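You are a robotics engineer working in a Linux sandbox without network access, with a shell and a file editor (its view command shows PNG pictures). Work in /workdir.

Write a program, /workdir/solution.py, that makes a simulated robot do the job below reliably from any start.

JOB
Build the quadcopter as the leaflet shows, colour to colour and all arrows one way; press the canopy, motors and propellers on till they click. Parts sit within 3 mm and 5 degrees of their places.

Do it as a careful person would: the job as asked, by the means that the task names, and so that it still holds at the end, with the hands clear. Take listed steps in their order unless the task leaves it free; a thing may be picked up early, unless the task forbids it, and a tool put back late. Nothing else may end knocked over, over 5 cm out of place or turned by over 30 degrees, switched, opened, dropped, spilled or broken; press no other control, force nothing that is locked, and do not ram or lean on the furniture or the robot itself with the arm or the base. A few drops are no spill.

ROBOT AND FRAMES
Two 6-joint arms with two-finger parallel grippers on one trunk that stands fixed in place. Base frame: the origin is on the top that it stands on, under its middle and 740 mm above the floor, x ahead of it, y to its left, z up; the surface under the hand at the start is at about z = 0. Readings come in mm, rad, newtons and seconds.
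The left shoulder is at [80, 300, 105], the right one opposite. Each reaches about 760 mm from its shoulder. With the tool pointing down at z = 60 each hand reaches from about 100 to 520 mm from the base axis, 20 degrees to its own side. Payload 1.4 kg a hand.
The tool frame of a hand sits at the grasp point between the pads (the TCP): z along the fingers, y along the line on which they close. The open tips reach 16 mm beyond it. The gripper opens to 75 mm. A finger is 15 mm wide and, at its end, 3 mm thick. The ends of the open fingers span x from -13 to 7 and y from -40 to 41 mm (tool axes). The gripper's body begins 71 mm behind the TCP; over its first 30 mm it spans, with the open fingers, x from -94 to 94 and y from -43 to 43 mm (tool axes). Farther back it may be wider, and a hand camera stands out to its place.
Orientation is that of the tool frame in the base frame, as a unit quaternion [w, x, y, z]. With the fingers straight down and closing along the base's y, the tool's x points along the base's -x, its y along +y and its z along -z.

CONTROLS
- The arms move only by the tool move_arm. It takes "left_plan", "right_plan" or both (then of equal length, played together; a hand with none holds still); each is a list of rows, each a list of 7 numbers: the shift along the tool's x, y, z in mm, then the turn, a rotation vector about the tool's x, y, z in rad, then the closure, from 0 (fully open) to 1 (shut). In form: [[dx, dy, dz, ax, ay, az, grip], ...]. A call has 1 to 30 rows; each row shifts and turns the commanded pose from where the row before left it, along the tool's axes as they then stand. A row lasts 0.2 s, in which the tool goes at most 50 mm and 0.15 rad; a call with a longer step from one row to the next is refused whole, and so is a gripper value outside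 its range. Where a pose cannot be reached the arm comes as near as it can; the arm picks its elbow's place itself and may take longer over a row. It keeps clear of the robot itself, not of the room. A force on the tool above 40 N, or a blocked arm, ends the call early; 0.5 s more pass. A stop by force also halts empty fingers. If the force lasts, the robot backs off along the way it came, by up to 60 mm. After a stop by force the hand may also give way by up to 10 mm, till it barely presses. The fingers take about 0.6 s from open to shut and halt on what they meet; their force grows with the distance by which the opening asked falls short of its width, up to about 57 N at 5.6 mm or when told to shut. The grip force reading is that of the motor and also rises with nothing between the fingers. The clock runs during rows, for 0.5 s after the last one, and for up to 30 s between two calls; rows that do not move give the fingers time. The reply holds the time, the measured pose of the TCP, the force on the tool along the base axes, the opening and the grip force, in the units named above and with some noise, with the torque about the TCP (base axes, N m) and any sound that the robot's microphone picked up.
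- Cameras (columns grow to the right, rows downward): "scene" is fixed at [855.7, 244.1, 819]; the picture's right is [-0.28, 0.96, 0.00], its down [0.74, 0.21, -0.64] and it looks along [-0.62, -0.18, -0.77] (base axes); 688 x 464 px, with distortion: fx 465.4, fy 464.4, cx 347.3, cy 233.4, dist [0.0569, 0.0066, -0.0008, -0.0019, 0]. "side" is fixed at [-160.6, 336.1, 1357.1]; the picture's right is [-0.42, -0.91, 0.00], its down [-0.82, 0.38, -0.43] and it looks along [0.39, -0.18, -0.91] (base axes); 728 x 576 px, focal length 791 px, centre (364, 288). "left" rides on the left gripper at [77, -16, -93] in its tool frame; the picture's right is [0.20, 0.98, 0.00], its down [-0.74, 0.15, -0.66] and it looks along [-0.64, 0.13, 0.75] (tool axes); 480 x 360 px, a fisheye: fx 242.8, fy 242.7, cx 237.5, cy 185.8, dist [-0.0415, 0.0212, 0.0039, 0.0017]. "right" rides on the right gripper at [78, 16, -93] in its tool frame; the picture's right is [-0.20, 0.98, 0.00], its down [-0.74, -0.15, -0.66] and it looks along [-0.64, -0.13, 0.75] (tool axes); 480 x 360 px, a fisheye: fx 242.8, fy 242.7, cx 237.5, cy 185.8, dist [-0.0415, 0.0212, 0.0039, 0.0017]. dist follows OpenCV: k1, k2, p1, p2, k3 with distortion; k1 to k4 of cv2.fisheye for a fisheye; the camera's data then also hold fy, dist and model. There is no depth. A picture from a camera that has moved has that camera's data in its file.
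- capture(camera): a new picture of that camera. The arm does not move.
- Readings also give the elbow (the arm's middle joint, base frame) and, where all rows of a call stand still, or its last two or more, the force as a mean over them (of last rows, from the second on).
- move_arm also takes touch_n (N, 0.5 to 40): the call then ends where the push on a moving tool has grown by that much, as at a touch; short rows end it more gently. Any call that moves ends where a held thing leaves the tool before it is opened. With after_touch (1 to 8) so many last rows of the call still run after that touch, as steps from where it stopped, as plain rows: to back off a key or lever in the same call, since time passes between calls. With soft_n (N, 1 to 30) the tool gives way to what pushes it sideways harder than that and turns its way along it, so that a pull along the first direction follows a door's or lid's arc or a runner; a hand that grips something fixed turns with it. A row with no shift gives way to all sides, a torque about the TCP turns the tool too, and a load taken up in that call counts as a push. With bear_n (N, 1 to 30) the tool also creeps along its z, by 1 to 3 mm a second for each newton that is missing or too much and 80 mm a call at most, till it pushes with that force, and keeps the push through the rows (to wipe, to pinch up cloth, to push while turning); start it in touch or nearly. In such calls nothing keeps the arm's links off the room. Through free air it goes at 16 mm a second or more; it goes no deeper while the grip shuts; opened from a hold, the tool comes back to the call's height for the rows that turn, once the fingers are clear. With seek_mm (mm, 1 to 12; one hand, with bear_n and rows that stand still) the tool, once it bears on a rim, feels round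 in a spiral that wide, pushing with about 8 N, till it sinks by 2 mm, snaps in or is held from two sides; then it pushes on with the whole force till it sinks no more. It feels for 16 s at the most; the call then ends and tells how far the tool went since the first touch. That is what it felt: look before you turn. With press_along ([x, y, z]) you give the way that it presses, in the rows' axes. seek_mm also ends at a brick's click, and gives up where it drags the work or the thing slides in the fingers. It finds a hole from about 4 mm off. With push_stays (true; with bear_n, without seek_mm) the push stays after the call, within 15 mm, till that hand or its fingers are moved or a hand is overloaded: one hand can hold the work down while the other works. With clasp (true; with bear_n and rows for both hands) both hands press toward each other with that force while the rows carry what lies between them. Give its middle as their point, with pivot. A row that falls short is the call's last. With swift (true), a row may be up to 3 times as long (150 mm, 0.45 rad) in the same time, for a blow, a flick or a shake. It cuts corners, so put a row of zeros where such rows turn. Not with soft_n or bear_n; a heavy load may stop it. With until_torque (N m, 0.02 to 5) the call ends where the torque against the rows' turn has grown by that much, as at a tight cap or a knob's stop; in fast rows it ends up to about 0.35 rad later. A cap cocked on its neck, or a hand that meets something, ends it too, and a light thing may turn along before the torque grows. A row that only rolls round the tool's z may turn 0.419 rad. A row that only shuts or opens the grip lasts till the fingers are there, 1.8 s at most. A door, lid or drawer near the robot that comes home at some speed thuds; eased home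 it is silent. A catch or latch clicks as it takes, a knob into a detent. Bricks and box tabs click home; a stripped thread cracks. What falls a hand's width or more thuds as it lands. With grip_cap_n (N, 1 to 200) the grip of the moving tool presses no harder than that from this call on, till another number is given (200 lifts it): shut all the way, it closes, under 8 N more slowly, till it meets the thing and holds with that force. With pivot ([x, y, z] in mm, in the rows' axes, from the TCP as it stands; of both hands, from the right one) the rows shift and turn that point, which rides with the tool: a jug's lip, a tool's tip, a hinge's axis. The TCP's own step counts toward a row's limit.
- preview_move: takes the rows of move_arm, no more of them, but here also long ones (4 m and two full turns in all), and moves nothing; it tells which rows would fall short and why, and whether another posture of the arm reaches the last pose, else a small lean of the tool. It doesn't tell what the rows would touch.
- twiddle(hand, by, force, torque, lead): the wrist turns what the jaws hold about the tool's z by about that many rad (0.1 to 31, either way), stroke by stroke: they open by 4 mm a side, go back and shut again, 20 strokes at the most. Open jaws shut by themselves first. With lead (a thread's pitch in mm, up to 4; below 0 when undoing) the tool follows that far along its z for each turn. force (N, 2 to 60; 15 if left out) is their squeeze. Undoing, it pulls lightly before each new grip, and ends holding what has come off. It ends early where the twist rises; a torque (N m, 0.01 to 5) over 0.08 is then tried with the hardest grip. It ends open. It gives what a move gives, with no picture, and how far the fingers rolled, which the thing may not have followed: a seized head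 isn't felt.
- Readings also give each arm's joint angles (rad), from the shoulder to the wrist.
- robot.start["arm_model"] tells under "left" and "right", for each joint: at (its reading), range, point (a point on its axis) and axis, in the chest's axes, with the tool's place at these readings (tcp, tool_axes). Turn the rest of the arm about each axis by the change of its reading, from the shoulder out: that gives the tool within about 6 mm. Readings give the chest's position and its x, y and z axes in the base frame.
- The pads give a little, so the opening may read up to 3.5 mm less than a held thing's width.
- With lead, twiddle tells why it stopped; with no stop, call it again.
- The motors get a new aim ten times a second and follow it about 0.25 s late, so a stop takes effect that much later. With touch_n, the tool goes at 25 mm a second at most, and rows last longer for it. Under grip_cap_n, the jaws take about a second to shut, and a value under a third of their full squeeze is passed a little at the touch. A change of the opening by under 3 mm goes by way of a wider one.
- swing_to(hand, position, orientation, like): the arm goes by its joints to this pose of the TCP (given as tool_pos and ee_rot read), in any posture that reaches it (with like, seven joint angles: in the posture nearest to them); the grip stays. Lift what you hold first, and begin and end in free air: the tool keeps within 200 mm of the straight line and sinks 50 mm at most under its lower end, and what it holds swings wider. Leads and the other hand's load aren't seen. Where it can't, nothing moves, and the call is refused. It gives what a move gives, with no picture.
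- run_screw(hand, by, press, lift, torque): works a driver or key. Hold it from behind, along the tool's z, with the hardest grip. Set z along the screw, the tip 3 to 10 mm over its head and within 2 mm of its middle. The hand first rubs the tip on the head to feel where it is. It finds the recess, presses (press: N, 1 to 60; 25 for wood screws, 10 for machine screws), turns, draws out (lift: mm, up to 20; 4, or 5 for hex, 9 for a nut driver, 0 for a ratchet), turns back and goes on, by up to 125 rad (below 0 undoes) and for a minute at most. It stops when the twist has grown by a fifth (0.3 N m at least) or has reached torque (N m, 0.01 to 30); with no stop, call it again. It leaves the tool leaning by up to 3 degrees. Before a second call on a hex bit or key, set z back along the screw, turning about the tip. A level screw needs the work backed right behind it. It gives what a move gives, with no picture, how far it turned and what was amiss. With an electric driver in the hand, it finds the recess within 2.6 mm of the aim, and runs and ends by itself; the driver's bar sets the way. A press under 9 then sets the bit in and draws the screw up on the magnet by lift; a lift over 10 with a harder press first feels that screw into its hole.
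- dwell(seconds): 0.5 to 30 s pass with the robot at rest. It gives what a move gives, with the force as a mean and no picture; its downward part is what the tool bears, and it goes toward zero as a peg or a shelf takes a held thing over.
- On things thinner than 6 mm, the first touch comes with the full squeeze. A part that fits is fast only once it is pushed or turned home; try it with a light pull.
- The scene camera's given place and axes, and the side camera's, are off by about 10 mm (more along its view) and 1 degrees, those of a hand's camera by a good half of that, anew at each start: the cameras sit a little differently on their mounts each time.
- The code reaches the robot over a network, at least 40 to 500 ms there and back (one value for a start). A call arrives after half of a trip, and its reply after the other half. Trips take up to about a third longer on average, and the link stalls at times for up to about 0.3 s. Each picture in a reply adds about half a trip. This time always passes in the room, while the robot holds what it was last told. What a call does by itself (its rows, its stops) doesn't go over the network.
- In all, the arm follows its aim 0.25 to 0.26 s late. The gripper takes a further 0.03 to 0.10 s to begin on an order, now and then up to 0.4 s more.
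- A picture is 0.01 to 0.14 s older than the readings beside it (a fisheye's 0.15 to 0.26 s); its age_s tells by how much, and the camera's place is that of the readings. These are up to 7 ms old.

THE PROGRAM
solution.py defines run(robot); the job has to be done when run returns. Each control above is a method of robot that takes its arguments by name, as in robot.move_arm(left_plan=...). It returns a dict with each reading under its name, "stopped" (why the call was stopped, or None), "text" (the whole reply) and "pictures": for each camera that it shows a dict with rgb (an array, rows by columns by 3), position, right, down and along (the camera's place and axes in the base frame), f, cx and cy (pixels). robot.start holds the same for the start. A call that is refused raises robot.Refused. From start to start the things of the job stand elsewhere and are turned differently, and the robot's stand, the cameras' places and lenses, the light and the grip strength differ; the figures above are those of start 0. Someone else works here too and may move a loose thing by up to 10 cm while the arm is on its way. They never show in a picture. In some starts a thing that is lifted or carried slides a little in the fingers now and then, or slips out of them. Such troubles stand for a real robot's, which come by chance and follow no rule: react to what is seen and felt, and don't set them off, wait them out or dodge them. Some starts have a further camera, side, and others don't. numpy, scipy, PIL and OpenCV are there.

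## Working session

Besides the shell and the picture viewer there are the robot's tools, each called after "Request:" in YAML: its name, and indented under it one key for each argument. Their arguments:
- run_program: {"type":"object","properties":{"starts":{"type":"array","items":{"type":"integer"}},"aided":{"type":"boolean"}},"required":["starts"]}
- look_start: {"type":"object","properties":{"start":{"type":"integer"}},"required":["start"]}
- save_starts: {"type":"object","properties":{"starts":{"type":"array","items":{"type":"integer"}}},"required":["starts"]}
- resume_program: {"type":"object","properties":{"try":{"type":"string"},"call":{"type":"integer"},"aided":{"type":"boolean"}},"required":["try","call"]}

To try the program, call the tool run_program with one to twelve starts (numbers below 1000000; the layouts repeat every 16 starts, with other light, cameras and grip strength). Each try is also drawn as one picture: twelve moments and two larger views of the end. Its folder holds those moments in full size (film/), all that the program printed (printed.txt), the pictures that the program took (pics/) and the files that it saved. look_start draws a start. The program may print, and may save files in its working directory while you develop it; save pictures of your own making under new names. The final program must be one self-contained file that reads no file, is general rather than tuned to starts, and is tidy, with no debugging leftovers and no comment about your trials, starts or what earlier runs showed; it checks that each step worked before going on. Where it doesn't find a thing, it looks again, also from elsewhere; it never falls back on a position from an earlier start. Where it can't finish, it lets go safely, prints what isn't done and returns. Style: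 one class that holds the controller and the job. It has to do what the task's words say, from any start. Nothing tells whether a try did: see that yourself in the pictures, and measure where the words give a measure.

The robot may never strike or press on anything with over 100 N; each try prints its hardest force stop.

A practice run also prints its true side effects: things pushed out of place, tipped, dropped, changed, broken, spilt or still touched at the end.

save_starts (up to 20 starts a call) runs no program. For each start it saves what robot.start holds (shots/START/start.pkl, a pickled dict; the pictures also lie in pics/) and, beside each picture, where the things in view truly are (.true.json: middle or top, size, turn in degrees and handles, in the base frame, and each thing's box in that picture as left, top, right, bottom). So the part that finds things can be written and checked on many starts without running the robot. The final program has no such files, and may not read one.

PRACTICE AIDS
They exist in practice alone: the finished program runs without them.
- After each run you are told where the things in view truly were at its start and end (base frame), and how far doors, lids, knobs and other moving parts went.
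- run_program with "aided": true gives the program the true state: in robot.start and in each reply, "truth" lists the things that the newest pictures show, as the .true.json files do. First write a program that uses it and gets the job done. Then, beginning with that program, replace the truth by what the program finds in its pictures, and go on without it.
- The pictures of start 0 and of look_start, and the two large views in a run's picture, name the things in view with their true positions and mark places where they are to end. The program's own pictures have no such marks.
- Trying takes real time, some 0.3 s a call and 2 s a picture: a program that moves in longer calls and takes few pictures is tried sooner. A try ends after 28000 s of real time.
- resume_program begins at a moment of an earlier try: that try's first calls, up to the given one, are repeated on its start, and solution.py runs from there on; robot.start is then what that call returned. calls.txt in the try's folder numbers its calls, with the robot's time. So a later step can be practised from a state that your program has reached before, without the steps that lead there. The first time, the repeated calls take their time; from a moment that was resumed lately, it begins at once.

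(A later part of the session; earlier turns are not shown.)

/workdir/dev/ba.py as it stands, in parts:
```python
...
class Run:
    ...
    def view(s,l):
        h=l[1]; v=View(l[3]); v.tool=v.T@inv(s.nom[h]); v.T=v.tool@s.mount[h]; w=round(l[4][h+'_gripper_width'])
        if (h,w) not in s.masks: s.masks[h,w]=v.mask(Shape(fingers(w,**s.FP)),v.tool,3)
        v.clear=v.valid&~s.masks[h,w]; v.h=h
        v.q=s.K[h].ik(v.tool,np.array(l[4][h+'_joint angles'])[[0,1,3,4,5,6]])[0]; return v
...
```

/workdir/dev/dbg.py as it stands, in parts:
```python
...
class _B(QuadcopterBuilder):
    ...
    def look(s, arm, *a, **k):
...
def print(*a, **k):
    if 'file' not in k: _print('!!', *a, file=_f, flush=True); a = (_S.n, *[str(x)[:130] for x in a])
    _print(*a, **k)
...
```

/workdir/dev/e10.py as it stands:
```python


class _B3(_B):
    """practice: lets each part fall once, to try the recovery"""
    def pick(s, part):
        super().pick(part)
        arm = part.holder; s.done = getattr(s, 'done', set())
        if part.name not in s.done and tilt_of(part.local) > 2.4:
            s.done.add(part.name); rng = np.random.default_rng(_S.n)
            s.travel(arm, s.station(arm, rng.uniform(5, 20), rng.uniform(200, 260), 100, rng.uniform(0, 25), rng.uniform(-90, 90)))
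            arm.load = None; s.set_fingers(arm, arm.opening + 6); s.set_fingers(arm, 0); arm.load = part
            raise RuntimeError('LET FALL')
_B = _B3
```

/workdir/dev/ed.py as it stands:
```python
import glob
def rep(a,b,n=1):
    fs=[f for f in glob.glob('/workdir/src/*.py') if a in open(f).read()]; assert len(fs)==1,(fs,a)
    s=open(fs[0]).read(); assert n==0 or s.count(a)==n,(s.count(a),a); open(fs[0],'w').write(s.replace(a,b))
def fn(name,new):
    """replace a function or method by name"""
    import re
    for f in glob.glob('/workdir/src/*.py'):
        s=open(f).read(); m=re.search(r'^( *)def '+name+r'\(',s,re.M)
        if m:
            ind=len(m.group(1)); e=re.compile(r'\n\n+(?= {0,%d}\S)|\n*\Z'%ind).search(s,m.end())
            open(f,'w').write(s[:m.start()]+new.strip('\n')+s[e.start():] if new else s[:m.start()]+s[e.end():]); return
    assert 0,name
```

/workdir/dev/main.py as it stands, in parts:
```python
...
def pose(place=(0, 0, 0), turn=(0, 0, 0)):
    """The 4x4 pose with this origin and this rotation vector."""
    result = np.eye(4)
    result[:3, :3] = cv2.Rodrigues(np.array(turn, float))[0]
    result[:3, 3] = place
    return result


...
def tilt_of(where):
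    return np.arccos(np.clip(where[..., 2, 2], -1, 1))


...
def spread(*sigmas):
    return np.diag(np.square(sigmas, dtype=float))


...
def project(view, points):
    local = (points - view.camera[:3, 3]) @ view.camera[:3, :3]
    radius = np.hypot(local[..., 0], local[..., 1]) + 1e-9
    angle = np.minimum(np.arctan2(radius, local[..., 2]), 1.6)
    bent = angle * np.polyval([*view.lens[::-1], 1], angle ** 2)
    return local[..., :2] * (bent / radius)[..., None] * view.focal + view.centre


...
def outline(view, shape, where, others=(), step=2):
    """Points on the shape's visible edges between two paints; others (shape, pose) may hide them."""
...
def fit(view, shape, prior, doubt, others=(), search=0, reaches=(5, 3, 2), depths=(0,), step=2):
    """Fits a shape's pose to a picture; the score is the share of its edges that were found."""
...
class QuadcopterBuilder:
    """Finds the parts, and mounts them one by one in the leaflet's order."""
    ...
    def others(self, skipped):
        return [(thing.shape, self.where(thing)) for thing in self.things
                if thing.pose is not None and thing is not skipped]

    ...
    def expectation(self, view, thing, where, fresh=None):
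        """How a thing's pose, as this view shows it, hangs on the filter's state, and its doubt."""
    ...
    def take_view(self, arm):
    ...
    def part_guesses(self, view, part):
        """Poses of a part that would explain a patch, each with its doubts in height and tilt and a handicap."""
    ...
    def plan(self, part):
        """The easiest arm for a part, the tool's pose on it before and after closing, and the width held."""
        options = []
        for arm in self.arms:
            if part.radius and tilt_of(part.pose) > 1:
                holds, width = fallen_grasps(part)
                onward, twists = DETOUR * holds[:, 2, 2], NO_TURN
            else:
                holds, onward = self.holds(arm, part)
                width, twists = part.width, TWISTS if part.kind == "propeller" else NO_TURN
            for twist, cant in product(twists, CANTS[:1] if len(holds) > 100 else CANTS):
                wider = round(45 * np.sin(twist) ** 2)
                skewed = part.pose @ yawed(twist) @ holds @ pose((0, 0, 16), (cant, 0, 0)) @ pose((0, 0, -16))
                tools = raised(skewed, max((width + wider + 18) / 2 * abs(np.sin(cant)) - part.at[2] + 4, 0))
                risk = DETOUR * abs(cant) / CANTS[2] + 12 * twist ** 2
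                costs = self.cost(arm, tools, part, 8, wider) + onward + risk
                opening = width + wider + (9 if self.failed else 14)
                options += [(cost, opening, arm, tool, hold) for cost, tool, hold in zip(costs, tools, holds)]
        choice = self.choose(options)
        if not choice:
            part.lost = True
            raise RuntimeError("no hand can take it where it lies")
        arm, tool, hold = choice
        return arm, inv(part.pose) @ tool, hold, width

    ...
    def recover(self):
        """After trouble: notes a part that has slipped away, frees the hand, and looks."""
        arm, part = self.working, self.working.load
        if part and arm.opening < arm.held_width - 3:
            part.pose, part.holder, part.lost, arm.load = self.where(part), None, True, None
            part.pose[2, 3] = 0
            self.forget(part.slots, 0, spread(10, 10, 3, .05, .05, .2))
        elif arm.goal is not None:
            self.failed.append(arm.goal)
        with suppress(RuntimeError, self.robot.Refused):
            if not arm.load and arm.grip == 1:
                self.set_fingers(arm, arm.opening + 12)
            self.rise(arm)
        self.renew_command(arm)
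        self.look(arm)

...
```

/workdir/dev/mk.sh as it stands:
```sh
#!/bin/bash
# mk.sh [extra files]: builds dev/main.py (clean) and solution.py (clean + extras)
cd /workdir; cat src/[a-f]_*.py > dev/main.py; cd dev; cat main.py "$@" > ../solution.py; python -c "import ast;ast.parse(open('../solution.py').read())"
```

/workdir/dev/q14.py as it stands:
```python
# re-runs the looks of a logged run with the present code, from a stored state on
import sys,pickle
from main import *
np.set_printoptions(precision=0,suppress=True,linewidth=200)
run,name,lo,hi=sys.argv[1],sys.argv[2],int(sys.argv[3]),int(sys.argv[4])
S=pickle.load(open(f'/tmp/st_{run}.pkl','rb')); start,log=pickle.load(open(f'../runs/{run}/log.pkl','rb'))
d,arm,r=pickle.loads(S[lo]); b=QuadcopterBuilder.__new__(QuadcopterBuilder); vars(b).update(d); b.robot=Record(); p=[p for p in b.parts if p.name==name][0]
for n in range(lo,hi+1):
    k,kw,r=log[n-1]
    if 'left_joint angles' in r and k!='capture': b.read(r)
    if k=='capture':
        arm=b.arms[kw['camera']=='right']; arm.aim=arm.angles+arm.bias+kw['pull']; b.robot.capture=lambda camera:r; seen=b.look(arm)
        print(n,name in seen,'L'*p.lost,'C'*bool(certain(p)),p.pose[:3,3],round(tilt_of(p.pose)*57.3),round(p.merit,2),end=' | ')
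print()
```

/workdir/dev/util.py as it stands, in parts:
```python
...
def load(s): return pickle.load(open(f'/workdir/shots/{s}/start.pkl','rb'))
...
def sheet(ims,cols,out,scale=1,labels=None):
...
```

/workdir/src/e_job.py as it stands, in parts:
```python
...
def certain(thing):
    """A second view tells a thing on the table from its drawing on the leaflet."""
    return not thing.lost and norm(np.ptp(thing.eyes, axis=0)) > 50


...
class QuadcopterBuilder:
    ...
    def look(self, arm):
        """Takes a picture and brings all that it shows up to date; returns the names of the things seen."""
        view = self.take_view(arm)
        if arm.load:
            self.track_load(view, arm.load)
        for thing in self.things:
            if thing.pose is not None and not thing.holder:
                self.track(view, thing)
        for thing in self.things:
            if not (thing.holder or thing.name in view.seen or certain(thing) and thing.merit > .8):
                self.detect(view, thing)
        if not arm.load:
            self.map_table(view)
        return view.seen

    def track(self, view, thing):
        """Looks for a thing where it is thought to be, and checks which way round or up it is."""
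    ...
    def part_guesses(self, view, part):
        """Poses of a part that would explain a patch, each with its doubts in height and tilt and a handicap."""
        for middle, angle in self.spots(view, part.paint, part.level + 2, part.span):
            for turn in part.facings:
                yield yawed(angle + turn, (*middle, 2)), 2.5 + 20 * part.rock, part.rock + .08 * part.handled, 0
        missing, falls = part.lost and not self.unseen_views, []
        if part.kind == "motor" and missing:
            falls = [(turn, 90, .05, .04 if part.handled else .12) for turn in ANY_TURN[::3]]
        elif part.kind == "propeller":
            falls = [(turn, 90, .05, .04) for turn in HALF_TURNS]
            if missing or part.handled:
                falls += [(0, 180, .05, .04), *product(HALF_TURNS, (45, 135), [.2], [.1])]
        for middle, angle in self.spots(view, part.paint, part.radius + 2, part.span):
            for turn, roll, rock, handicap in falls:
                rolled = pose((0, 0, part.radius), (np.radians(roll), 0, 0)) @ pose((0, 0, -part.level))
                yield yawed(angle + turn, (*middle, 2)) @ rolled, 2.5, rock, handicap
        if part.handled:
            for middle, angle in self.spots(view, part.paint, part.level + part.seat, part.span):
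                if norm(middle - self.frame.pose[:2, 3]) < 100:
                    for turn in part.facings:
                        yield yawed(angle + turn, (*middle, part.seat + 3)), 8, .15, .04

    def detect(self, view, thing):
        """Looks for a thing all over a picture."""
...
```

```bash
cd /workdir/dev; export OMP_NUM_THREADS=1; cat > q15.py <<'E'
import sys,pickle
from main import *
from util import sheet
np.set_printoptions(precision=0,suppress=True,linewidth=200)
S=pickle.load(open(f'/tmp/st_034_start86.pkl','rb')); ims=[];N=[]
for n in (548,553,558,560,599,611):
    d,arm,r=pickle.loads(S[n]); b=QuadcopterBuilder.__new__(QuadcopterBuilder); vars(b).update(d); b.robot=Record(capture=lambda camera:r); p=b.parts[0]; p.lost=True
    v=b.take_view(arm); out=[]
    for g,h,rock,hc in b.part_guesses(v,p):
        f=fit(v,p.shape,g,b.expectation(v,p,g,spread(20,20,h,rock,rock,.3))[1],b.others(p),10,(8,5,3,2))
        if f.score>.4: out.append((round(tilt_of(g)*57.3),f))
    print(n,[(t,int(f.score*100),int(f.shown*100),int(f.pose[2,3])) for t,f in out])
    f=max([f for t,f in out if t==(180 if n<570 else 90)],key=lambda f:f.score); px=project(v,f.pose[:3,3]).astype(int)-[40,50]
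    im=cv2.resize(np.pad(v.rgb,((50,50),(50,50),(0,0)))[px[1]+50:px[1]+150,px[0]+50:px[0]+130,::-1].clip(0,255).astype(np.uint8),None,fx=3,fy=3)
    for q in outline(v,p.shape,f.pose).pixels: cv2.circle(im,tuple(((q-px+.5)*3).astype(int)),1,(255,0,0),-1)
    ims.append(im);N.append(n)
sheet(ims,6,'../v/a.png',1,N)
E
python q15.py
```

```text
548 [(0, 65, 99, 0), (180, 69, 99, 19), (45, 54, 99, 0), (135, 47, 99, 15), (45, 67, 99, 0), (135, 70, 99, 16)]
553 [(0, 67, 99, 0), (90, 43, 99, 8), (90, 42, 99, 8), (180, 81, 99, 18), (45, 65, 99, 0), (135, 49, 99, 16), (45, 59, 99, 0), (135, 82, 99, 16)]
558 [(0, 68, 99, 0), (180, 78, 99, 19), (45, 64, 99, 0), (135, 80, 99, 17), (45, 58, 99, 0), (135, 78, 99, 17)]
560 [(0, 76, 99, 0), (180, 88, 99, 19), (45, 79, 99, 0), (135, 87, 99, 18), (45, 78, 99, 0), (135, 87, 99, 18)]
599 []Traceback (most recent call last):
  File "/workdir/dev/q15.py", line 13, in <module>
    f=max([f for t,f in out if t==(180 if n<570 else 90)],key=lambda f:f.score); px=project(v,f.pose[:3,3]).astype(int)-[40,50]
ValueError: max() iterable argument is empty
```

View /workdir/v/a.png

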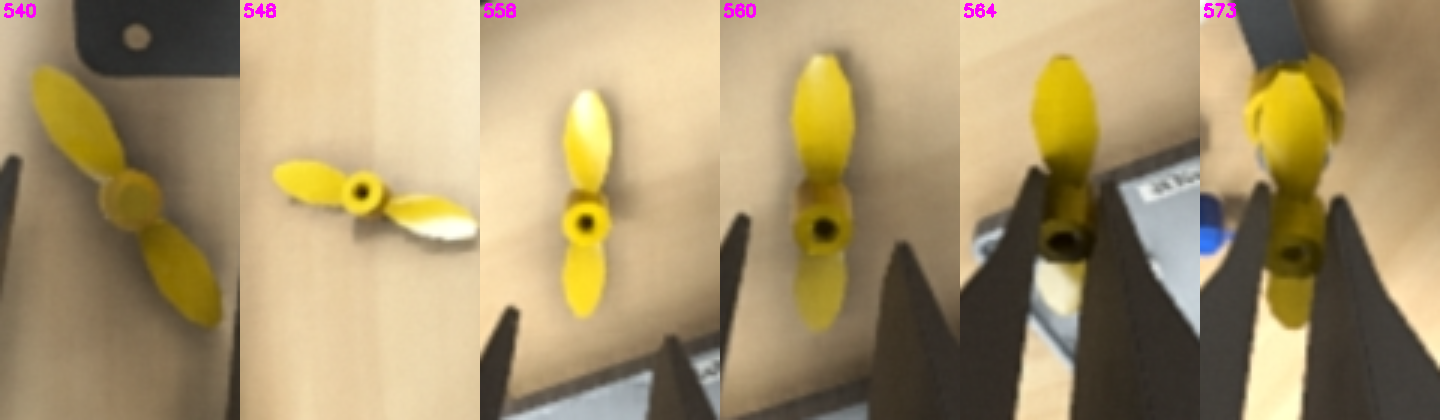

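```bash
cd /workdir/dev; export OMP_NUM_THREADS=1; python - <<'E'
from ed import *
rep('''        for thing in self.things:
            if thing.pose is not None and not thing.holder:
                self.track(view, thing)
        for thing in self.things:
            if not (thing.holder or thing.name in view.seen or certain(thing) and thing.merit > .8):
                self.detect(view, thing)
''','''        loose = [thing for thing in self.things if not thing.holder]
        for thing in loose:
            if thing.kind == "propeller" and thing.handled and thing.merit < .8:
                self.detect(view, thing)  # a poor fit may mean that it lies another way up
            if thing.pose is not None and thing.name not in view.seen:
                self.track(view, thing)
        for thing in loose:
            if not (thing.name in view.seen or certain(thing) and thing.merit > .8):
                self.detect(view, thing)
''')
rep("(0, 180, .05, .04)","(0, 180, .05, .02)")
rep('''            part.pose[2, 3] = 0
''','''            part.pose[2, 3], part.eyes, part.merit = 0, [], 0
''')
rep('''        part.lost = True
        self.look(arm)''','''        part.lost, part.merit = True, 0
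        self.look(arm)''')
E
./mk.sh dbg.py e10.py; python q14.py 034_start86 "yellow propeller" 548 560;  ./lg 034_start131 86 135 | grep -v "line_up" | grep "TRUE\|local\|lower\|set_f\|enter>settle" | cut -c1-100 | head -22; echo; ./lg 034_start125 275 302 | grep "LOOK\|PICK" | cut -c1-100
```

```text
548 True   [159. 364.  19.] 180 0.69 | 553 True   [160. 363.  19.] 179 0.83 | 558 True  C [159. 364.  19.] 179 0.83 | 560 True  C [159. 364.  19.] 179 0.87 | 
88 l pick>close_on>set_fingers [164.4 176.6 25.7] w 26.8 F [-1 -1 -1] 
 local [0. 0. 25.2] [0. 0.2 -0.2]
 local [0. 0. 25.2] [0.1 0.3 -0.1]
 TRUE [2. -0.2] [78.0, 97.0] tilt 1 yaw 180.0
95 l enter>settle [310.7 42.8 53.8] w 26.8 F [-4 2 1] rel [-0.7 -1.1 12.5] tilt 0.2 yaw 179.8
 local [0. 0. 25.2] [0. 0.3 -0.1]
 TRUE [-0.2 -2. ] [29.0, 47.0] tilt 0 yaw 180.0
101 l enter>lower [310.7 42.3 45.7] w 26.8 F [1 -1 4] rel [-0.8 -1.3 4.5] tilt 1.5 yaw 179.9
103 l enter>settle [311.2 41.8 49.6] w 26.8 F [5 -5 0] rel [0.1 -0.6 8.4] tilt 0.6 yaw 179.9
104 l enter>settle [311.3 41.7 48.9] w 26.8 F [4 -3 0] rel [0.2 -0.6 7.7] tilt 0.5 yaw 179.9
105 l enter>settle [310.2 42.9 49.4] w 26.8 F [-1 0 -4] rel [-1.1 -1.6 8.2] tilt 0.8 yaw 179.9
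 local [0. 0. 25.2] [-0.1 0.3 -0.1]
 TRUE [-2.1 -0.8] [24.0, 42.0] tilt 1 yaw 180.0
107 l enter>settle [313.4 38.4 53. ] w 26.8 F [1 -1 -2] rel [3. 1.4 11.8] tilt 0.4 yaw 179.9
108 l enter>settle [313.8 41.4 51.6] w 26.8 F [7 -8 1] rel [-0.1 2. 10.4] tilt 0.2 yaw -179.9
116 l enter>lower [310.5 41.8 45.6] w 26.8 F [2 0 6] rel [-1.1 -1.7 4.4] tilt 1.2 yaw 180.0
118 l enter>settle [310.1 42.4 50.5] w 26.8 F [3 -2 0] rel [-1.4 -1.8 9.2] tilt 0.3 yaw 180.0
119 l enter>settle [310. 40.5 51.7] w 26.8 F [-4 3 -2] rel [0.4 -2. 10.5] tilt 0.1 yaw 179.7
 local [0. 0. 25.2] [-0.1 0.3 -0.2]
 TRUE [-1.1 -0.9] [27.0, 45.0] tilt 0 yaw 180.0
124 l enter>lower [311.1 38.9 45.8] w 26.8 F [0 0 4] rel [1.1 -0.3 4.6] tilt 0.5 yaw -179.7
126 l enter>settle [310. 40.3 51. ] w 26.8 F [4 -4 0] rel [-0.3 -1.1 9.8] tilt 0.2 yaw -180.0

276 r inspect LOOK fr80 gmo84 rpr89 gpr96
== PICK yellow motor left [305.3 379.6 -0.4] tilt 0.2 lean 10 10 q [-0.1 0.3 2. 1. 1.7 -0.7]
283 l pick>confirm LOOK ymo85
286 l recover LOOK ymo91
291 l find>look_from LOOK ymo65
== PICK yellow motor left [308.6 477.4 0.9] tilt 0.1 lean 10 10 q [-0.4 0.3 1.9 1. 1.7 -1.1]
296 l pick>confirm LOOK ymo81
298 l pick>confirm LOOK ymo59
301 l recover LOOK ymo79
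```

```bash
cd /workdir; cat dev/e10.py; cat dev/mk.sh; wc -l src/*.py; ls runs 2>/dev/null | tail -5; ls
```

```text
class _B3(_B):
    """practice: lets each part fall once, to try the recovery"""
    def pick(s, part):
        super().pick(part)
        arm = part.holder; s.done = getattr(s, 'done', set())
        if part.name not in s.done and tilt_of(part.local) > 2.4:
            s.done.add(part.name); rng = np.random.default_rng(_S.n)
            s.travel(arm, s.station(arm, rng.uniform(5, 20), rng.uniform(200, 260), 100, rng.uniform(0, 25), rng.uniform(-90, 90)))
            arm.load = None; s.set_fingers(arm, arm.opening + 6); s.set_fingers(arm, 0); arm.load = part
            raise RuntimeError('LET FALL')
_B = _B3
#!/bin/bash
# mk.sh [extra files]: builds dev/main.py (clean) and solution.py (clean + extras)
cd /workdir; cat src/[a-f]_*.py > dev/main.py; cd dev; cat main.py "$@" > ../solution.py; python -c "import ast;ast.parse(open('../solution.py').read())"
   76 src/a_geom.py
  140 src/b_models.py
  162 src/c_vision.py
   95 src/d_arm.py
  339 src/e_job.py
  528 src/f_move.py
 1340 total
034_start127
034_start131
034_start136
034_start40
034_start86
dev
pics
runs
shots
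solution.py
src
start0
v
```

```bash
cd /workdir; cat src/a_geom.py src/b_models.py
```

```text
"""Builds the quadcopter kit with two soft arms and their hand cameras.

Each part is a small model of convex solids whose colour edges are fitted to the pictures.
One Kalman filter holds the places of the parts together with the errors of both arms, so
every picture also calibrates the arm that took it. Lengths are in mm, angles in rad.
"""
from contextlib import suppress
from functools import lru_cache
from itertools import combinations, product
from types import SimpleNamespace as Record

import cv2
import numpy as np
from numpy.linalg import inv, norm, solve
from scipy.spatial import ConvexHull
from scipy.spatial.transform import Rotation

# ---------------------------------------------------------------------------- poses

DOWN = np.diag([-1.0, 1.0, -1.0, 1.0])


def pose(place=(0, 0, 0), turn=(0, 0, 0)):
    """The 4x4 pose with this origin and this rotation vector."""
    result = np.eye(4)
    result[:3, :3] = cv2.Rodrigues(np.array(turn, float))[0]
    result[:3, 3] = place
    return result


def yawed(angle, place=(0, 0, 0)):
    return pose(place, (0, 0, angle))


def raised(start, height):
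    return pose((0, 0, height)) @ start


def from_axes(axes, place):
    return pose(place, Rotation.from_matrix(np.array(axes).T).as_rotvec())


def nudged(start, step):
    """A pose shifted by step[:3] and turned about its own origin by step[3:]."""
    result = pose(turn=step[3:]) @ start
    result[:3, 3] = start[:3, 3] + step[:3]
    return result


def gap(goal, start):
    """The step (or steps, for stacks of poses) that nudges start onto goal."""
    shift = goal[..., :3, 3] - start[..., :3, 3]
    turn = Rotation.from_matrix((goal[..., :3, :3] @ start[..., :3, :3].swapaxes(-1, -2)).reshape(-1, 3, 3))
    return np.concatenate([shift, turn.as_rotvec().reshape(shift.shape)], -1)


def apply(where, points):
    return points @ where[..., :3, :3].swapaxes(-1, -2) + where[..., None, :3, 3]


def tilt_of(where):
    return np.arccos(np.clip(where[..., 2, 2], -1, 1))


def unit(vectors):
    return vectors / (norm(vectors, axis=-1, keepdims=True) + 1e-12)


def ramp(value, low, high):
    return np.clip((value - low) / (high - low), 0, 1)


def spread(*sigmas):
    return np.diag(np.square(sigmas, dtype=float))


# ---------------------------------------------------------------------------- the kit

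PAINTS = ["plain", "red", "green", "yellow", "blue", "purple", "dark", "white"]
TRUST = np.array([0, 1, 1, 1, 1, 1, .25, .25])  # in each paint as the mark of an edge
FINGER_TINT = np.array([1.06, 1, .92])  # red, green and blue of the fingers without a colour cast
CUPS = {"red": (-62, -62), "green": (62, -62), "yellow": (-62, 62), "blue": (62, 62)}
SIDES = (1, -1)
BLADE = 19  # how far out a propeller's blade is as wide as its hub
FLIP = pose((0, 0, 22), (np.pi, 0, 0))  # turns a propeller onto its head and leaves its blades in place


def ring(radius, z, x=0, y=0, count=16):
    angles = np.arange(count) * 2 * np.pi / count
    radius *= 1 + (np.pi / count) ** 2 / 3
    return [(x + radius * np.cos(a), y + radius * np.sin(a), z) for a in angles]


def rod(radius, low, high, x=0, y=0, count=16):
    return ring(radius, low, x, y, count) + ring(radius, high, x, y, count)


def prism(corners, *heights):
    return [(x, y, z) for z in heights for x, y in corners]


def oblong(half_x, half_y, radius=0, x=0, y=0):
    return [(x + i * (half_x - radius + radius * np.cos(a)), y + j * (half_y - radius + radius * np.sin(a)))
            for i in SIDES for j in SIDES for a in np.linspace(0, np.pi / 2, 4 if radius else 1)]


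def arrow(tip, neck, tail, head, stem, z, paint):
    return [(prism([(0, tip), (head, neck), (-head, neck)], z, z + .1), paint),
            (prism([(i * stem, y) for i in SIDES for y in (neck - .5, tail)], z, z + .1), paint)]


def make_shape(solids):
    """Edges and faces of a list of (corners, paint); a 'shaded' paint is a darker patch."""
    ends, normals, owner, planes = [], [], [], []
    for index, (corners, _) in enumerate(solids):
        hull = ConvexHull(corners)
        faces = hull.equations
        for (face, corner), other in np.ndenumerate(hull.neighbors):
            if other > face and faces[face, :3] @ faces[other, :3] < .99999:
                ends.append(hull.points[np.delete(hull.simplices[face], corner)])
                normals.append(faces[[face, other], :3])
                owner.append(index)
        planes.append(np.unique(faces.round(5), axis=0))
    return Record(solids=solids, ends=np.array(ends), normals=np.array(normals), owner=np.array(owner),
                  corners=np.vstack([corners for corners, _ in solids]),
                  planes=np.vstack(planes).astype(np.float32),
                  first=np.cumsum([0] + [len(p) for p in planes[:-1]]),
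                  paint=np.array([PAINTS.index(paint.split()[-1]) for _, paint in solids] + [0]),
                  shade=np.array([paint.startswith("shaded") for _, paint in solids] + [0]))


def frame_solids():
    """All parts stand on their z = 0, and their arrows point along -y."""
    solids = [(prism(oblong(30, 40, 8), 11, 16), "dark"), (prism(oblong(17, 25), 16, 20), "dark"),
              (prism([(15.1, -39), (-15.1, -39), (9, -62), (-9, -62)], 11, 16), "dark")]
    for colour, (x, y) in CUPS.items():
        i, j = np.sign([x, y])
        boom = [(i * (d + k * 4.63), j * (d - k * 4.63)) for d in (20, 55) for k in SIDES]
        solids += [(prism(boom, 11, 15.9), "dark"),
                   (rod(12.05, 11, 24.1, x, y, 20), colour),
                   (rod(9.1, 24.1, 24.15, x, y, 20), "shaded " + colour),
                   (rod(3.3, 16, 36, i * 18.5, j * 28, 10), "yellow"),
                   (rod(1.8, 36, 41.5, i * 18.5, j * 28, 8), "plain")]
    return solids + arrow(-59, -49, -41, 7.8, 2.7, 16, "white")


def battery_solids():
    def block(half_x, half_y, top):
        section = (half_x - 2, 18.3 - top), (half_x, 2), (half_x, top - 2), (half_x - 2, top)
        return [(i * x, j * half_y, z) for i in SIDES for j in SIDES for x, z in section]
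    return [(block(14.1, 22, 18.15), "plain"), (block(14.2, 11.25, 18.25), "purple")]


def board_solids():
    solids = [(prism(oblong(23.6, 33.2, 4.1), 0, 2.2), "green"), (prism(oblong(10, 10, y=8), 2.2, 14), "plain")]
    solids += [(prism(oblong(3.1, 5.8, x=i * 18, y=-.5), 2.2, 2.6), "dark") for i in SIDES]
    solids += [(rod(4, 2.2, 2.25, i * 18.5, j * 28.1, 12), "plain") for i in SIDES for j in SIDES]
    return solids + arrow(-29.2, -17, -7.2, 9.4, 3.3, 2.2, "white")


def canopy_solids():
    shell = (prism(oblong(27.5, 36.9, 7), 0, 35) + prism(oblong(25.6, 34.9, 5), 42)
             + prism(oblong(20.8, 30, 2.2), 45))
    window, vents = prism(oblong(15, 1, y=-36.1), 17.5, 30.6), prism(oblong(27.7, 14.1, y=5.1), 12.2, 29.8)
    return [(shell, "white"), (window, "dark"), (vents, "dark")] + arrow(-17.6, 1.65, 16.9, 14.7, 5.25, 45, "yellow")


def motor_solids(colour):
    return [(rod(8.2, 0, 22.1) + ring(7.3, 23.6), "plain"), (rod(8.3, 10.6, 22.1), colour),
            (rod(6.47, 23.6, 23.65), "dark"), (rod(3.44, 23.6, 23.7, count=12), "plain"),
            (rod(1.8, 23.6, 30, count=8), "plain")]


def blade_pitch(cup):
    return .31 * np.sign(np.prod(cup))


def propeller_solids(colour):
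    pitch = blade_pitch(CUPS[colour])
    widths = (3.8, 2.1), (11, 4.8), (19, 6.3), (26, 5.9), (32, 4.1), (36, 1.6)
    blade = np.array([(x, k * w, 11 + k * w * pitch + z) for x, w in widths for k in SIDES for z in (-.25, .25)])
    hub = rod(6.3, 0, 14.6, count=12) + ring(4.4, 16.3, count=12)
    bore = rod(2.3, -.05, 0, count=10)
    return [(hub, colour), (bore, "shaded " + colour), (blade, colour), (blade * [-1, -1, 1], colour)]


@lru_cache(maxsize=None)
def finger_shape(opening):
    """Both fingers in the tool frame, from sections (z, back x, inner y, outer y, back's outer y)."""
    sections = [[(6.4, y, z), (6.4, outer, z), (back, y, z), (back, thin, z)] for z, back, y, outer, thin in (
        (16, -5.5, -.2, 2.9, 2), (-10.1, -28.5, .6, 7.5, 4.6), (-53, -67.2, 3.5, 25.5, 11.5),
        (-61.2, -82, 3.5, 25.4, 11.5))]
    return make_shape([((np.array(a + b) + [0, opening / 2, 0]) * [1, side, 1], "dark")
                       for side in SIDES for a, b in zip(sections, sections[1:])])


def cast(shape, where, origin, directions):
    """For each ray, the distance to the shape and the solid that it meets (-1: none)."""
    start = ((origin - where[:3, 3]) @ where[:3, :3]).astype(np.float32)
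    slope = shape.planes[:, :3] @ (directions @ where[:3, :3]).astype(np.float32).T + np.float32(1e-9)
    along = -(shape.planes[:, :3] @ start + shape.planes[:, 3])[:, None] / slope
    enter = np.maximum.reduceat(np.where(slope < 0, along, -1e6), shape.first)
    leave = np.minimum.reduceat(np.where(slope > 0, along, 1e6), shape.first)
    enter[(enter > leave) | (enter < 0)] = 1e6
    return enter.min(0), np.where(enter.min(0) < 1e6, enter.argmin(0), -1)


def distance_to(shape, points, most):
    """About how far each point, in the shape's frame, lies outside it; farther than most counts as most."""
    distance = np.full(points.shape[:-1], float(most))
    near = ((points > shape.corners.min(0) - most) & (points < shape.corners.max(0) + most)).all(-1)
    distance[near] = np.min([(points[near] @ planes[:, :3].T + planes[:, 3]).max(1)
                             for planes in np.split(shape.planes, shape.first[1:])], 0)
    return distance
```

```bash
cd /workdir; cat src/c_vision.py src/d_arm.py
```

```text
# ---------------------------------------------------------------------------- pictures


def make_view(picture, camera, balance):
    """A hand camera's picture, taken from the pose camera and freed of its colour cast, with a map for each paint."""
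    rgb = (picture["rgb"] * balance).astype(np.float32)
    r, g, b = cv2.split(cv2.GaussianBlur(rgb, (0, 0), .6) + 6)
    maps = np.stack([0 * r, ramp(1 - np.maximum(g, b) / r, .22, .5), ramp(1 - np.maximum(r, b) / g, .02, .25),
                     ramp(1 - b / np.minimum(r, g), .1, .62) * ramp(g / r, .42, .52) * ramp(r / g, .8, .9),
                     ramp(1 - np.maximum(r, g) / b, .06, .29) * ramp(g / r, .83, .93),
                     ramp(1 - g / np.minimum(r, b), .03, .2) * ramp(b / r, .95, 1.1),
                     -1.6 * np.log(np.maximum(np.maximum(r, g), b)), 1.6 * np.log(b)])
    height, width = r.shape
    y, x = np.mgrid[:height, :width]
    clear = np.hypot(x - picture["cx"], y - picture["cy"]) < 1.12 * picture["f"]
    clear &= (x > 1) & (x < width - 2) & (y > 1) & (y < .8 * height)
    return Record(camera=camera, rgb=rgb, maps=maps, clear=clear, lens=np.array(picture["dist"], float),
                  focal=np.array([picture["f"], picture["fy"]]), centre=np.array([picture["cx"], picture["cy"]]))


def project(view, points):
    local = (points - view.camera[:3, 3]) @ view.camera[:3, :3]
    radius = np.hypot(local[..., 0], local[..., 1]) + 1e-9
    angle = np.minimum(np.arctan2(radius, local[..., 2]), 1.6)
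    bent = angle * np.polyval([*view.lens[::-1], 1], angle ** 2)
    return local[..., :2] * (bent / radius)[..., None] * view.focal + view.centre


def rays(view, pixels):
    bent = ((pixels - view.centre) / view.focal).reshape(-1, 1, 2)
    flat = cv2.fisheye.undistortPoints(bent, np.eye(3), view.lens)[:, 0]
    return unit(np.c_[flat, np.ones(len(flat))]) @ view.camera[:3, :3].T


def on_level(view, pixels, z):
    """Where the rays through these pixels meet the height z."""
    ways, eye = rays(view, pixels), view.camera[:3, 3]
    return eye + ways * ((z - eye[2]) / np.minimum(ways[:, 2], -1e-3))[:, None]


def cells(view, pixels):
    index = np.clip(np.rint(pixels).astype(int), 0, np.array(view.clear.shape[::-1]) - 1)
    return index[..., 1], index[..., 0]


def silhouette(view, shape, where, grow=3):
    ends = apply(where, shape.ends)
    pixels = project(view, np.linspace(ends[:, 0], ends[:, 1], 4, axis=1)).round().astype(np.int32)
    mask = np.zeros(view.clear.shape, np.uint8)
    for solid in range(len(shape.first)):
        cv2.fillConvexPoly(mask, cv2.convexHull(pixels[shape.owner == solid].reshape(-1, 2)), 1)
    return cv2.dilate(mask, cv2.getStructuringElement(cv2.MORPH_ELLIPSE, (2 * grow + 1,) * 2)) > 0


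def outline(view, shape, where, others=(), step=2):
    """Points on the shape's visible edges between two paints; others (shape, pose) may hide them."""
    eye = view.camera[:3, 3]
    start, end = apply(where, shape.ends).swapaxes(0, 1)
    facing = np.einsum("efk,ek->ef", shape.normals @ where[:3, :3].T, eye - start) > 0
    sharp = shape.normals.prod(1).sum(1) < .75
    edge = np.flatnonzero((facing[:, 0] != facing[:, 1]) | (facing.all(1) & sharp))
    length = np.minimum(norm(project(view, start[edge]) - project(view, end[edge]), axis=1), 300)
    count = np.maximum(np.rint(length / step), 1).astype(int)
    share = np.concatenate([(np.arange(n) + .5) / n for n in count])
    weight, edge = np.repeat(length / count / 2, count), np.repeat(edge, count)
    points = start[edge] + share[:, None] * (end - start)[edge]
    pixels = project(view, points)
    normal = unit(project(view, points + .01 * (end - start)[edge]) - pixels)[:, ::-1] * [1, -1]

    ways = rays(view, np.vstack([pixels, pixels - .8 * normal, pixels + .8 * normal]))
    depth, solid = (x.reshape(3, -1) for x in cast(shape, where, eye, ways))
    paint, shade = shape.paint[solid[1:]], shape.shade[solid[1:]]
    paint = np.where(paint[0] == paint[1], PAINTS.index("dark") * shade, paint)
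    distance = norm(points - eye, axis=1) - 1.5
    keep = (paint[0] != paint[1]) & (solid[1:] == shape.owner[edge]).any(0) & (depth[0] > distance) & (weight > .1)
    whole = weight[keep].sum() + 1e-9
    keep &= view.clear[cells(view, pixels)]
    for other, there in others:
        index = np.flatnonzero(keep)
        far, hit = (x.reshape(3, -1) for x in cast(other, there, eye, ways[np.tile(keep, 3)]))
        paint[:, index] = np.where(far[1:] < depth[1:, index], other.paint[hit[1:]], paint[:, index])
        depth[:, index] = np.minimum(far, depth[:, index])
    keep &= (paint[0] != paint[1]) & (depth[0] > distance)
    return Record(points=points[keep], pixels=pixels[keep], normal=normal[keep], paint=paint[:, keep],
                  weight=weight[keep], shown=weight[keep].sum() / whole)


def contrast(view, edges, pixels):
    """How well each edge point's two paints show on either side of each of its trial pixels."""
    one, two = cells(view, pixels - 1.5 * edges.normal[:, None]), cells(view, pixels + 1.5 * edges.normal[:, None])
    paint = edges.paint[:, :, None]
    change = np.clip(view.maps[(paint, *one)] - view.maps[(paint, *two)], -1, 1)
    trust = TRUST[paint]
    return (change[0] * trust[0] - change[1] * trust[1]) / trust.sum(0) * (view.clear[one] & view.clear[two])


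def best_shift(view, edges, reach, depths):
    """The edge points' pixels, slid and scaled as a whole to where they match best."""
    line = np.arange(-reach, reach + .1, 2)
    shifts = np.array(list(product(line, line)))
    ray = unit(edges.points.mean(0) - view.camera[:3, 3])
    scaled = [project(view, edges.points + depth * ray) for depth in depths]
    weight = edges.weight * TRUST[edges.paint].max(0)
    scores = np.array([weight @ contrast(view, edges, pixels[:, None] + shifts) for pixels in scaled])
    depth, shift = np.unravel_index(np.argmax(scores * (1 - .1 * (shifts ** 2).sum(1) / reach ** 2)), scores.shape)
    return scaled[depth] + shifts[shift]


def match(view, edges, pixels, reach):
    """The nearest fitting picture edge across each edge point, and how sure it is (0 to 1)."""
    steps = np.arange(-reach - 1, reach + 1.1, .5)
    normal = edges.normal[:, None]
    line = pixels[:, None] + steps[:, None] * normal
    colour = np.mean([cv2.remap(view.rgb, (line + side * normal[..., ::-1] * [1, -1]).astype(np.float32), None,
                                cv2.INTER_CUBIC) for side in (-.7, 0, .7)], 0).clip(0)
    light = colour ** 2.1
    slope = norm(light[:, 3:] - light[:, :-3], axis=2)
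    before, here, after = slope[:, :-2], slope[:, 1:-1], slope[:, 2:]
    peak = (here >= before) & (here > after)
    offset = steps[1:-4] + .75 + .25 * peak * (before - after) / np.minimum(before - 2 * here + after, -1e-3)
    found = pixels[:, None] + offset[..., None] * normal
    strength = norm(colour[:, 4:-1] - colour[:, 1:-4], axis=2)
    quality = contrast(view, edges, found) * peak * ramp(strength, 4, 12)
    best = np.arange(len(found)), np.argmax(quality * (1 - .4 * (offset / reach) ** 2) * strength ** .25, 1)
    return found[best], ramp(quality[best], .1, .35)


def fit(view, shape, prior, doubt, others=(), search=0, reaches=(5, 3, 2), depths=(0,), step=2):
    """Fits a shape's pose to a picture; the score is the share of its edges that were found."""
    where, information = prior, inv(doubt)
    for turn, reach in enumerate(reaches):
        edges = outline(view, shape, where, others, step)
        if len(edges.weight) < 10:
            return Record(pose=prior, doubt=doubt, score=0, shown=0, size=0)
        pixels = best_shift(view, edges, search, depths) if search and not turn else edges.pixels
        found, sure = match(view, edges, pixels, reach)
        local = apply(inv(where), edges.points)
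        for count in range(5):
            points = apply(where, local)
            across = (project(view, points + .01 * np.eye(4, 3)[:, None]) * edges.normal).sum(2)
            miss = (found * edges.normal).sum(1) - across[3]
            slope = 100 * (across[:3] - across[3]).T
            slope = np.c_[slope, np.cross(points - where[:3, 3], slope)]
            scale = max(reach / 2 / (count + 1), .5) if turn or count else 1e3
            weight = edges.weight * sure / (1 + (miss / scale) ** 2) ** 2
            total = information + slope.T @ (weight[:, None] * slope)
            where = nudged(where, solve(total, slope.T @ (weight * miss) - information @ gap(where, prior)))
    score = np.average(sure * (np.abs(miss) < 1), weights=edges.weight)
    return Record(pose=where, doubt=inv(total), score=score, shown=edges.shown, size=edges.weight.sum())


def patches(view, paint, free):
    """The pixels of each patch of this paint within the mask free."""
    level = view.maps[PAINTS.index(paint)]
    ground = cv2.medianBlur((255 * level).astype(np.uint8), 61) / 255
    mask = ((level > np.clip(ground + .28, .45, .85)) & free).astype(np.uint8)
    count, labels = cv2.connectedComponents(cv2.dilate(mask, np.ones((3, 3), np.uint8)))
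    labels *= mask
    sizes = np.bincount(labels.ravel(), minlength=count)
    return [np.argwhere(labels == label)[:, ::-1] for label in range(1, count) if sizes[label] >= 8]


# ---------------------------------------------------------------------------- arms

JOINTS = [0, 1, 3, 4, 5, 6]
STIFFNESS = np.array([80, 80, 80, 10, 10, 10]) * 1e3  # N mm / rad
TRAIL = np.array([4, 10, 7, 8, 7, 6]) * 1e-3  # how far friction keeps a joint behind its aim
# An arm's errors, row by row: joint offsets, sag per N m, backlash, the pose of its foot,
# the pose of its hand, and a rest that changes with the posture.
ERROR_MEAN = np.array([[0, 0, 0, 0, 0, 0], [0, 1e-3, 0, .01, .01, 0], [-3e-3, -6e-4, -4e-4, -1e-3, -1e-3, -1e-3],
                       [0, 0, 0, 0, -.012, 0], [0, 0, 0, 0, 0, 0], [0, 0, 0, 0, 0, 0]]).ravel()
ERROR_SIGMA = np.array([[.02, .02, .02, .05, .05, .05], [0, 1e-3, 1e-3, 5e-3, 6e-3, 4e-3], [5e-4] * 6,
                        [7, 5, 2, .004, .006, 0], [.7, .7, .7, .004, .004, .004], [.6, .6, .4, .003, .003, .003]]).ravel()
ERRORS = len(ERROR_MEAN)


def make_arm(name, start):
    model = start["arm_model"][name]
    chest = from_axes(start["chest axes"], start["chest position"])
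    zero, limits, points, axes = (np.array(model[key], float)[JOINTS] for key in ("at", "range", "point", "axis"))
    points, axes = apply(chest, points), unit(axes) @ chest[:3, :3].T
    twists = np.zeros((6, 4, 4))
    twists[:, :3, :3] = np.cross(np.eye(3), axes[:, None])
    twists[:, :3, 3] = np.cross(points, axes)
    return Record(name=name, side=np.sign(points[0, 1]), zero=zero, low=limits[:, 0], high=limits[:, 1],
                  points=points, axes=axes, twists=twists, tool=chest @ from_axes(model["tool_axes"], model["tcp"]),
                  errors=ERROR_MEAN.copy(), angles=zero.copy(), trail=TRAIL.copy(), bias=np.zeros(6),
                  aim=None, command=None, goal=None, grip=0.0, opening=75.0, load=None, held_width=0,
                  camera=None, camera_score=-1, balance=np.ones(3))


def linkage(arm, angles):
    """The tool's pose as the robot reads it, and the joints' axes and points, for (stacks of) angles."""
    where, axes, points = np.eye(4), [], []
    for k, twist in enumerate(arm.twists):
        turn = (angles[..., k] - arm.zero[k])[..., None, None]
        where = where @ (np.eye(4) + np.sin(turn) * twist + (1 - np.cos(turn)) * (twist @ twist))
        axes.append(where[..., :3, :3] @ arm.axes[k])
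        points.append(where[..., :3, :3] @ arm.points[k] + where[..., :3, 3])
    return where @ arm.tool, np.stack(axes, -2), np.stack(points, -2)


def true_tool(arm, angles, pull=0, change=0):
    """The tool's true pose and its Jacobian; pull is the joints' aim less their angles."""
    offset, sag, backlash, foot, hand, rest = (arm.errors + change).reshape(6, 6)
    tool, axes, points = linkage(arm, angles)
    middles = np.concatenate([(points[..., 1:4, :] + points[..., 2:5, :]) / 2, apply(tool, np.array([[0, 0, -110]]))], -2)
    weights = np.array([11.8, 9.8, 6.9, 7.8]) * (np.arange(6)[:, None] <= [1, 2, 3, 5])
    moment = weights @ middles - weights.sum(1)[:, None] * points
    load = (axes[..., 1] * moment[..., 0] - axes[..., 0] * moment[..., 1]) / 1e3
    tool, axes, points = linkage(arm, angles + offset + sag * load + backlash * np.tanh(pull / .004))
    jacobian = np.concatenate([np.cross(axes, tool[..., None, :3, 3] - points), axes], -1).swapaxes(-1, -2)
    stand = pose(arm.points[0] + foot[:3], foot[3:]) @ pose(-arm.points[0])
    return stand @ tool @ pose(*(hand + rest).reshape(2, 3)), jacobian


def joint_angles(arm, goals, angles=None, margin=.03):
    """Angles for (stacks of) true tool poses, and by how much each falls short; place goes before turn."""
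    if angles is None:
        x, y = np.moveaxis(goals[..., :2, 3] - arm.points[0, :2], -1, 0)
        angles = np.multiply.outer(np.arctan2(y, x) * arm.axes[0, 2], np.eye(6)[0]) + [0, .3, 1.6, 1.1, 1.57, 0]
    low, high, scale = arm.low + margin, arm.high - margin, np.array([1, 1, 1, 50, 50, 50])
    for _ in range(24):
        tool, jacobian = true_tool(arm, angles)
        miss, free = gap(goals, tool) * scale, np.ones(angles.shape, bool)
        if np.abs(miss).max() < .02:
            break
        for _ in range(2):
            usable = (jacobian * scale[:, None] * free[..., None, :]).swapaxes(-1, -2)
            step = solve(usable @ usable.swapaxes(-1, -2) + 20 * np.eye(6), usable @ miss[..., None])[..., 0]
            free &= ~((angles <= low) & (step < 0) | (angles >= high) & (step > 0))
        angles = np.clip(angles + step / np.maximum(np.abs(step).max(-1, keepdims=True) / .4, 1), low, high)
    return angles, norm(miss, axis=-1)


@lru_cache(maxsize=None)
def hand_points(opening, side):
    """Points on the fingers, their rack, the camera and the wrist of the left (1) or right (-1) hand."""
    ends = finger_shape(opening).ends
    fingers = np.unique(np.linspace(ends[:, 0], ends[:, 1], 4).reshape(-1, 3).round(), axis=0)
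    rack = list(product(np.linspace(-94, 34, 5), (-43, 0, 43), (-71, -100)))
    camera = list(product((62, 96), (-36 * side, 4 * side), (-76, -112)))
    wrist = list(product((-100, -45, 0), (-40, 40), (-160, -230)))
    return np.vstack([fingers, rack, camera, wrist])


def in_steps(arm, start, end, stride):
    """Joint angles from start to end, in steps that each move the tool by stride at most."""
    tools = linkage(arm, np.linspace(start, end, 9))[0]
    count = 8 * (norm(gap(tools[1:], tools[:-1]).reshape(-1, 2, 3), axis=2) / [stride, .14]).max()
    return np.linspace(start, end, int(count) + 2)[1:]


def closure(opening):
    return float(np.clip(1 - opening / 75, 0, 1))
```

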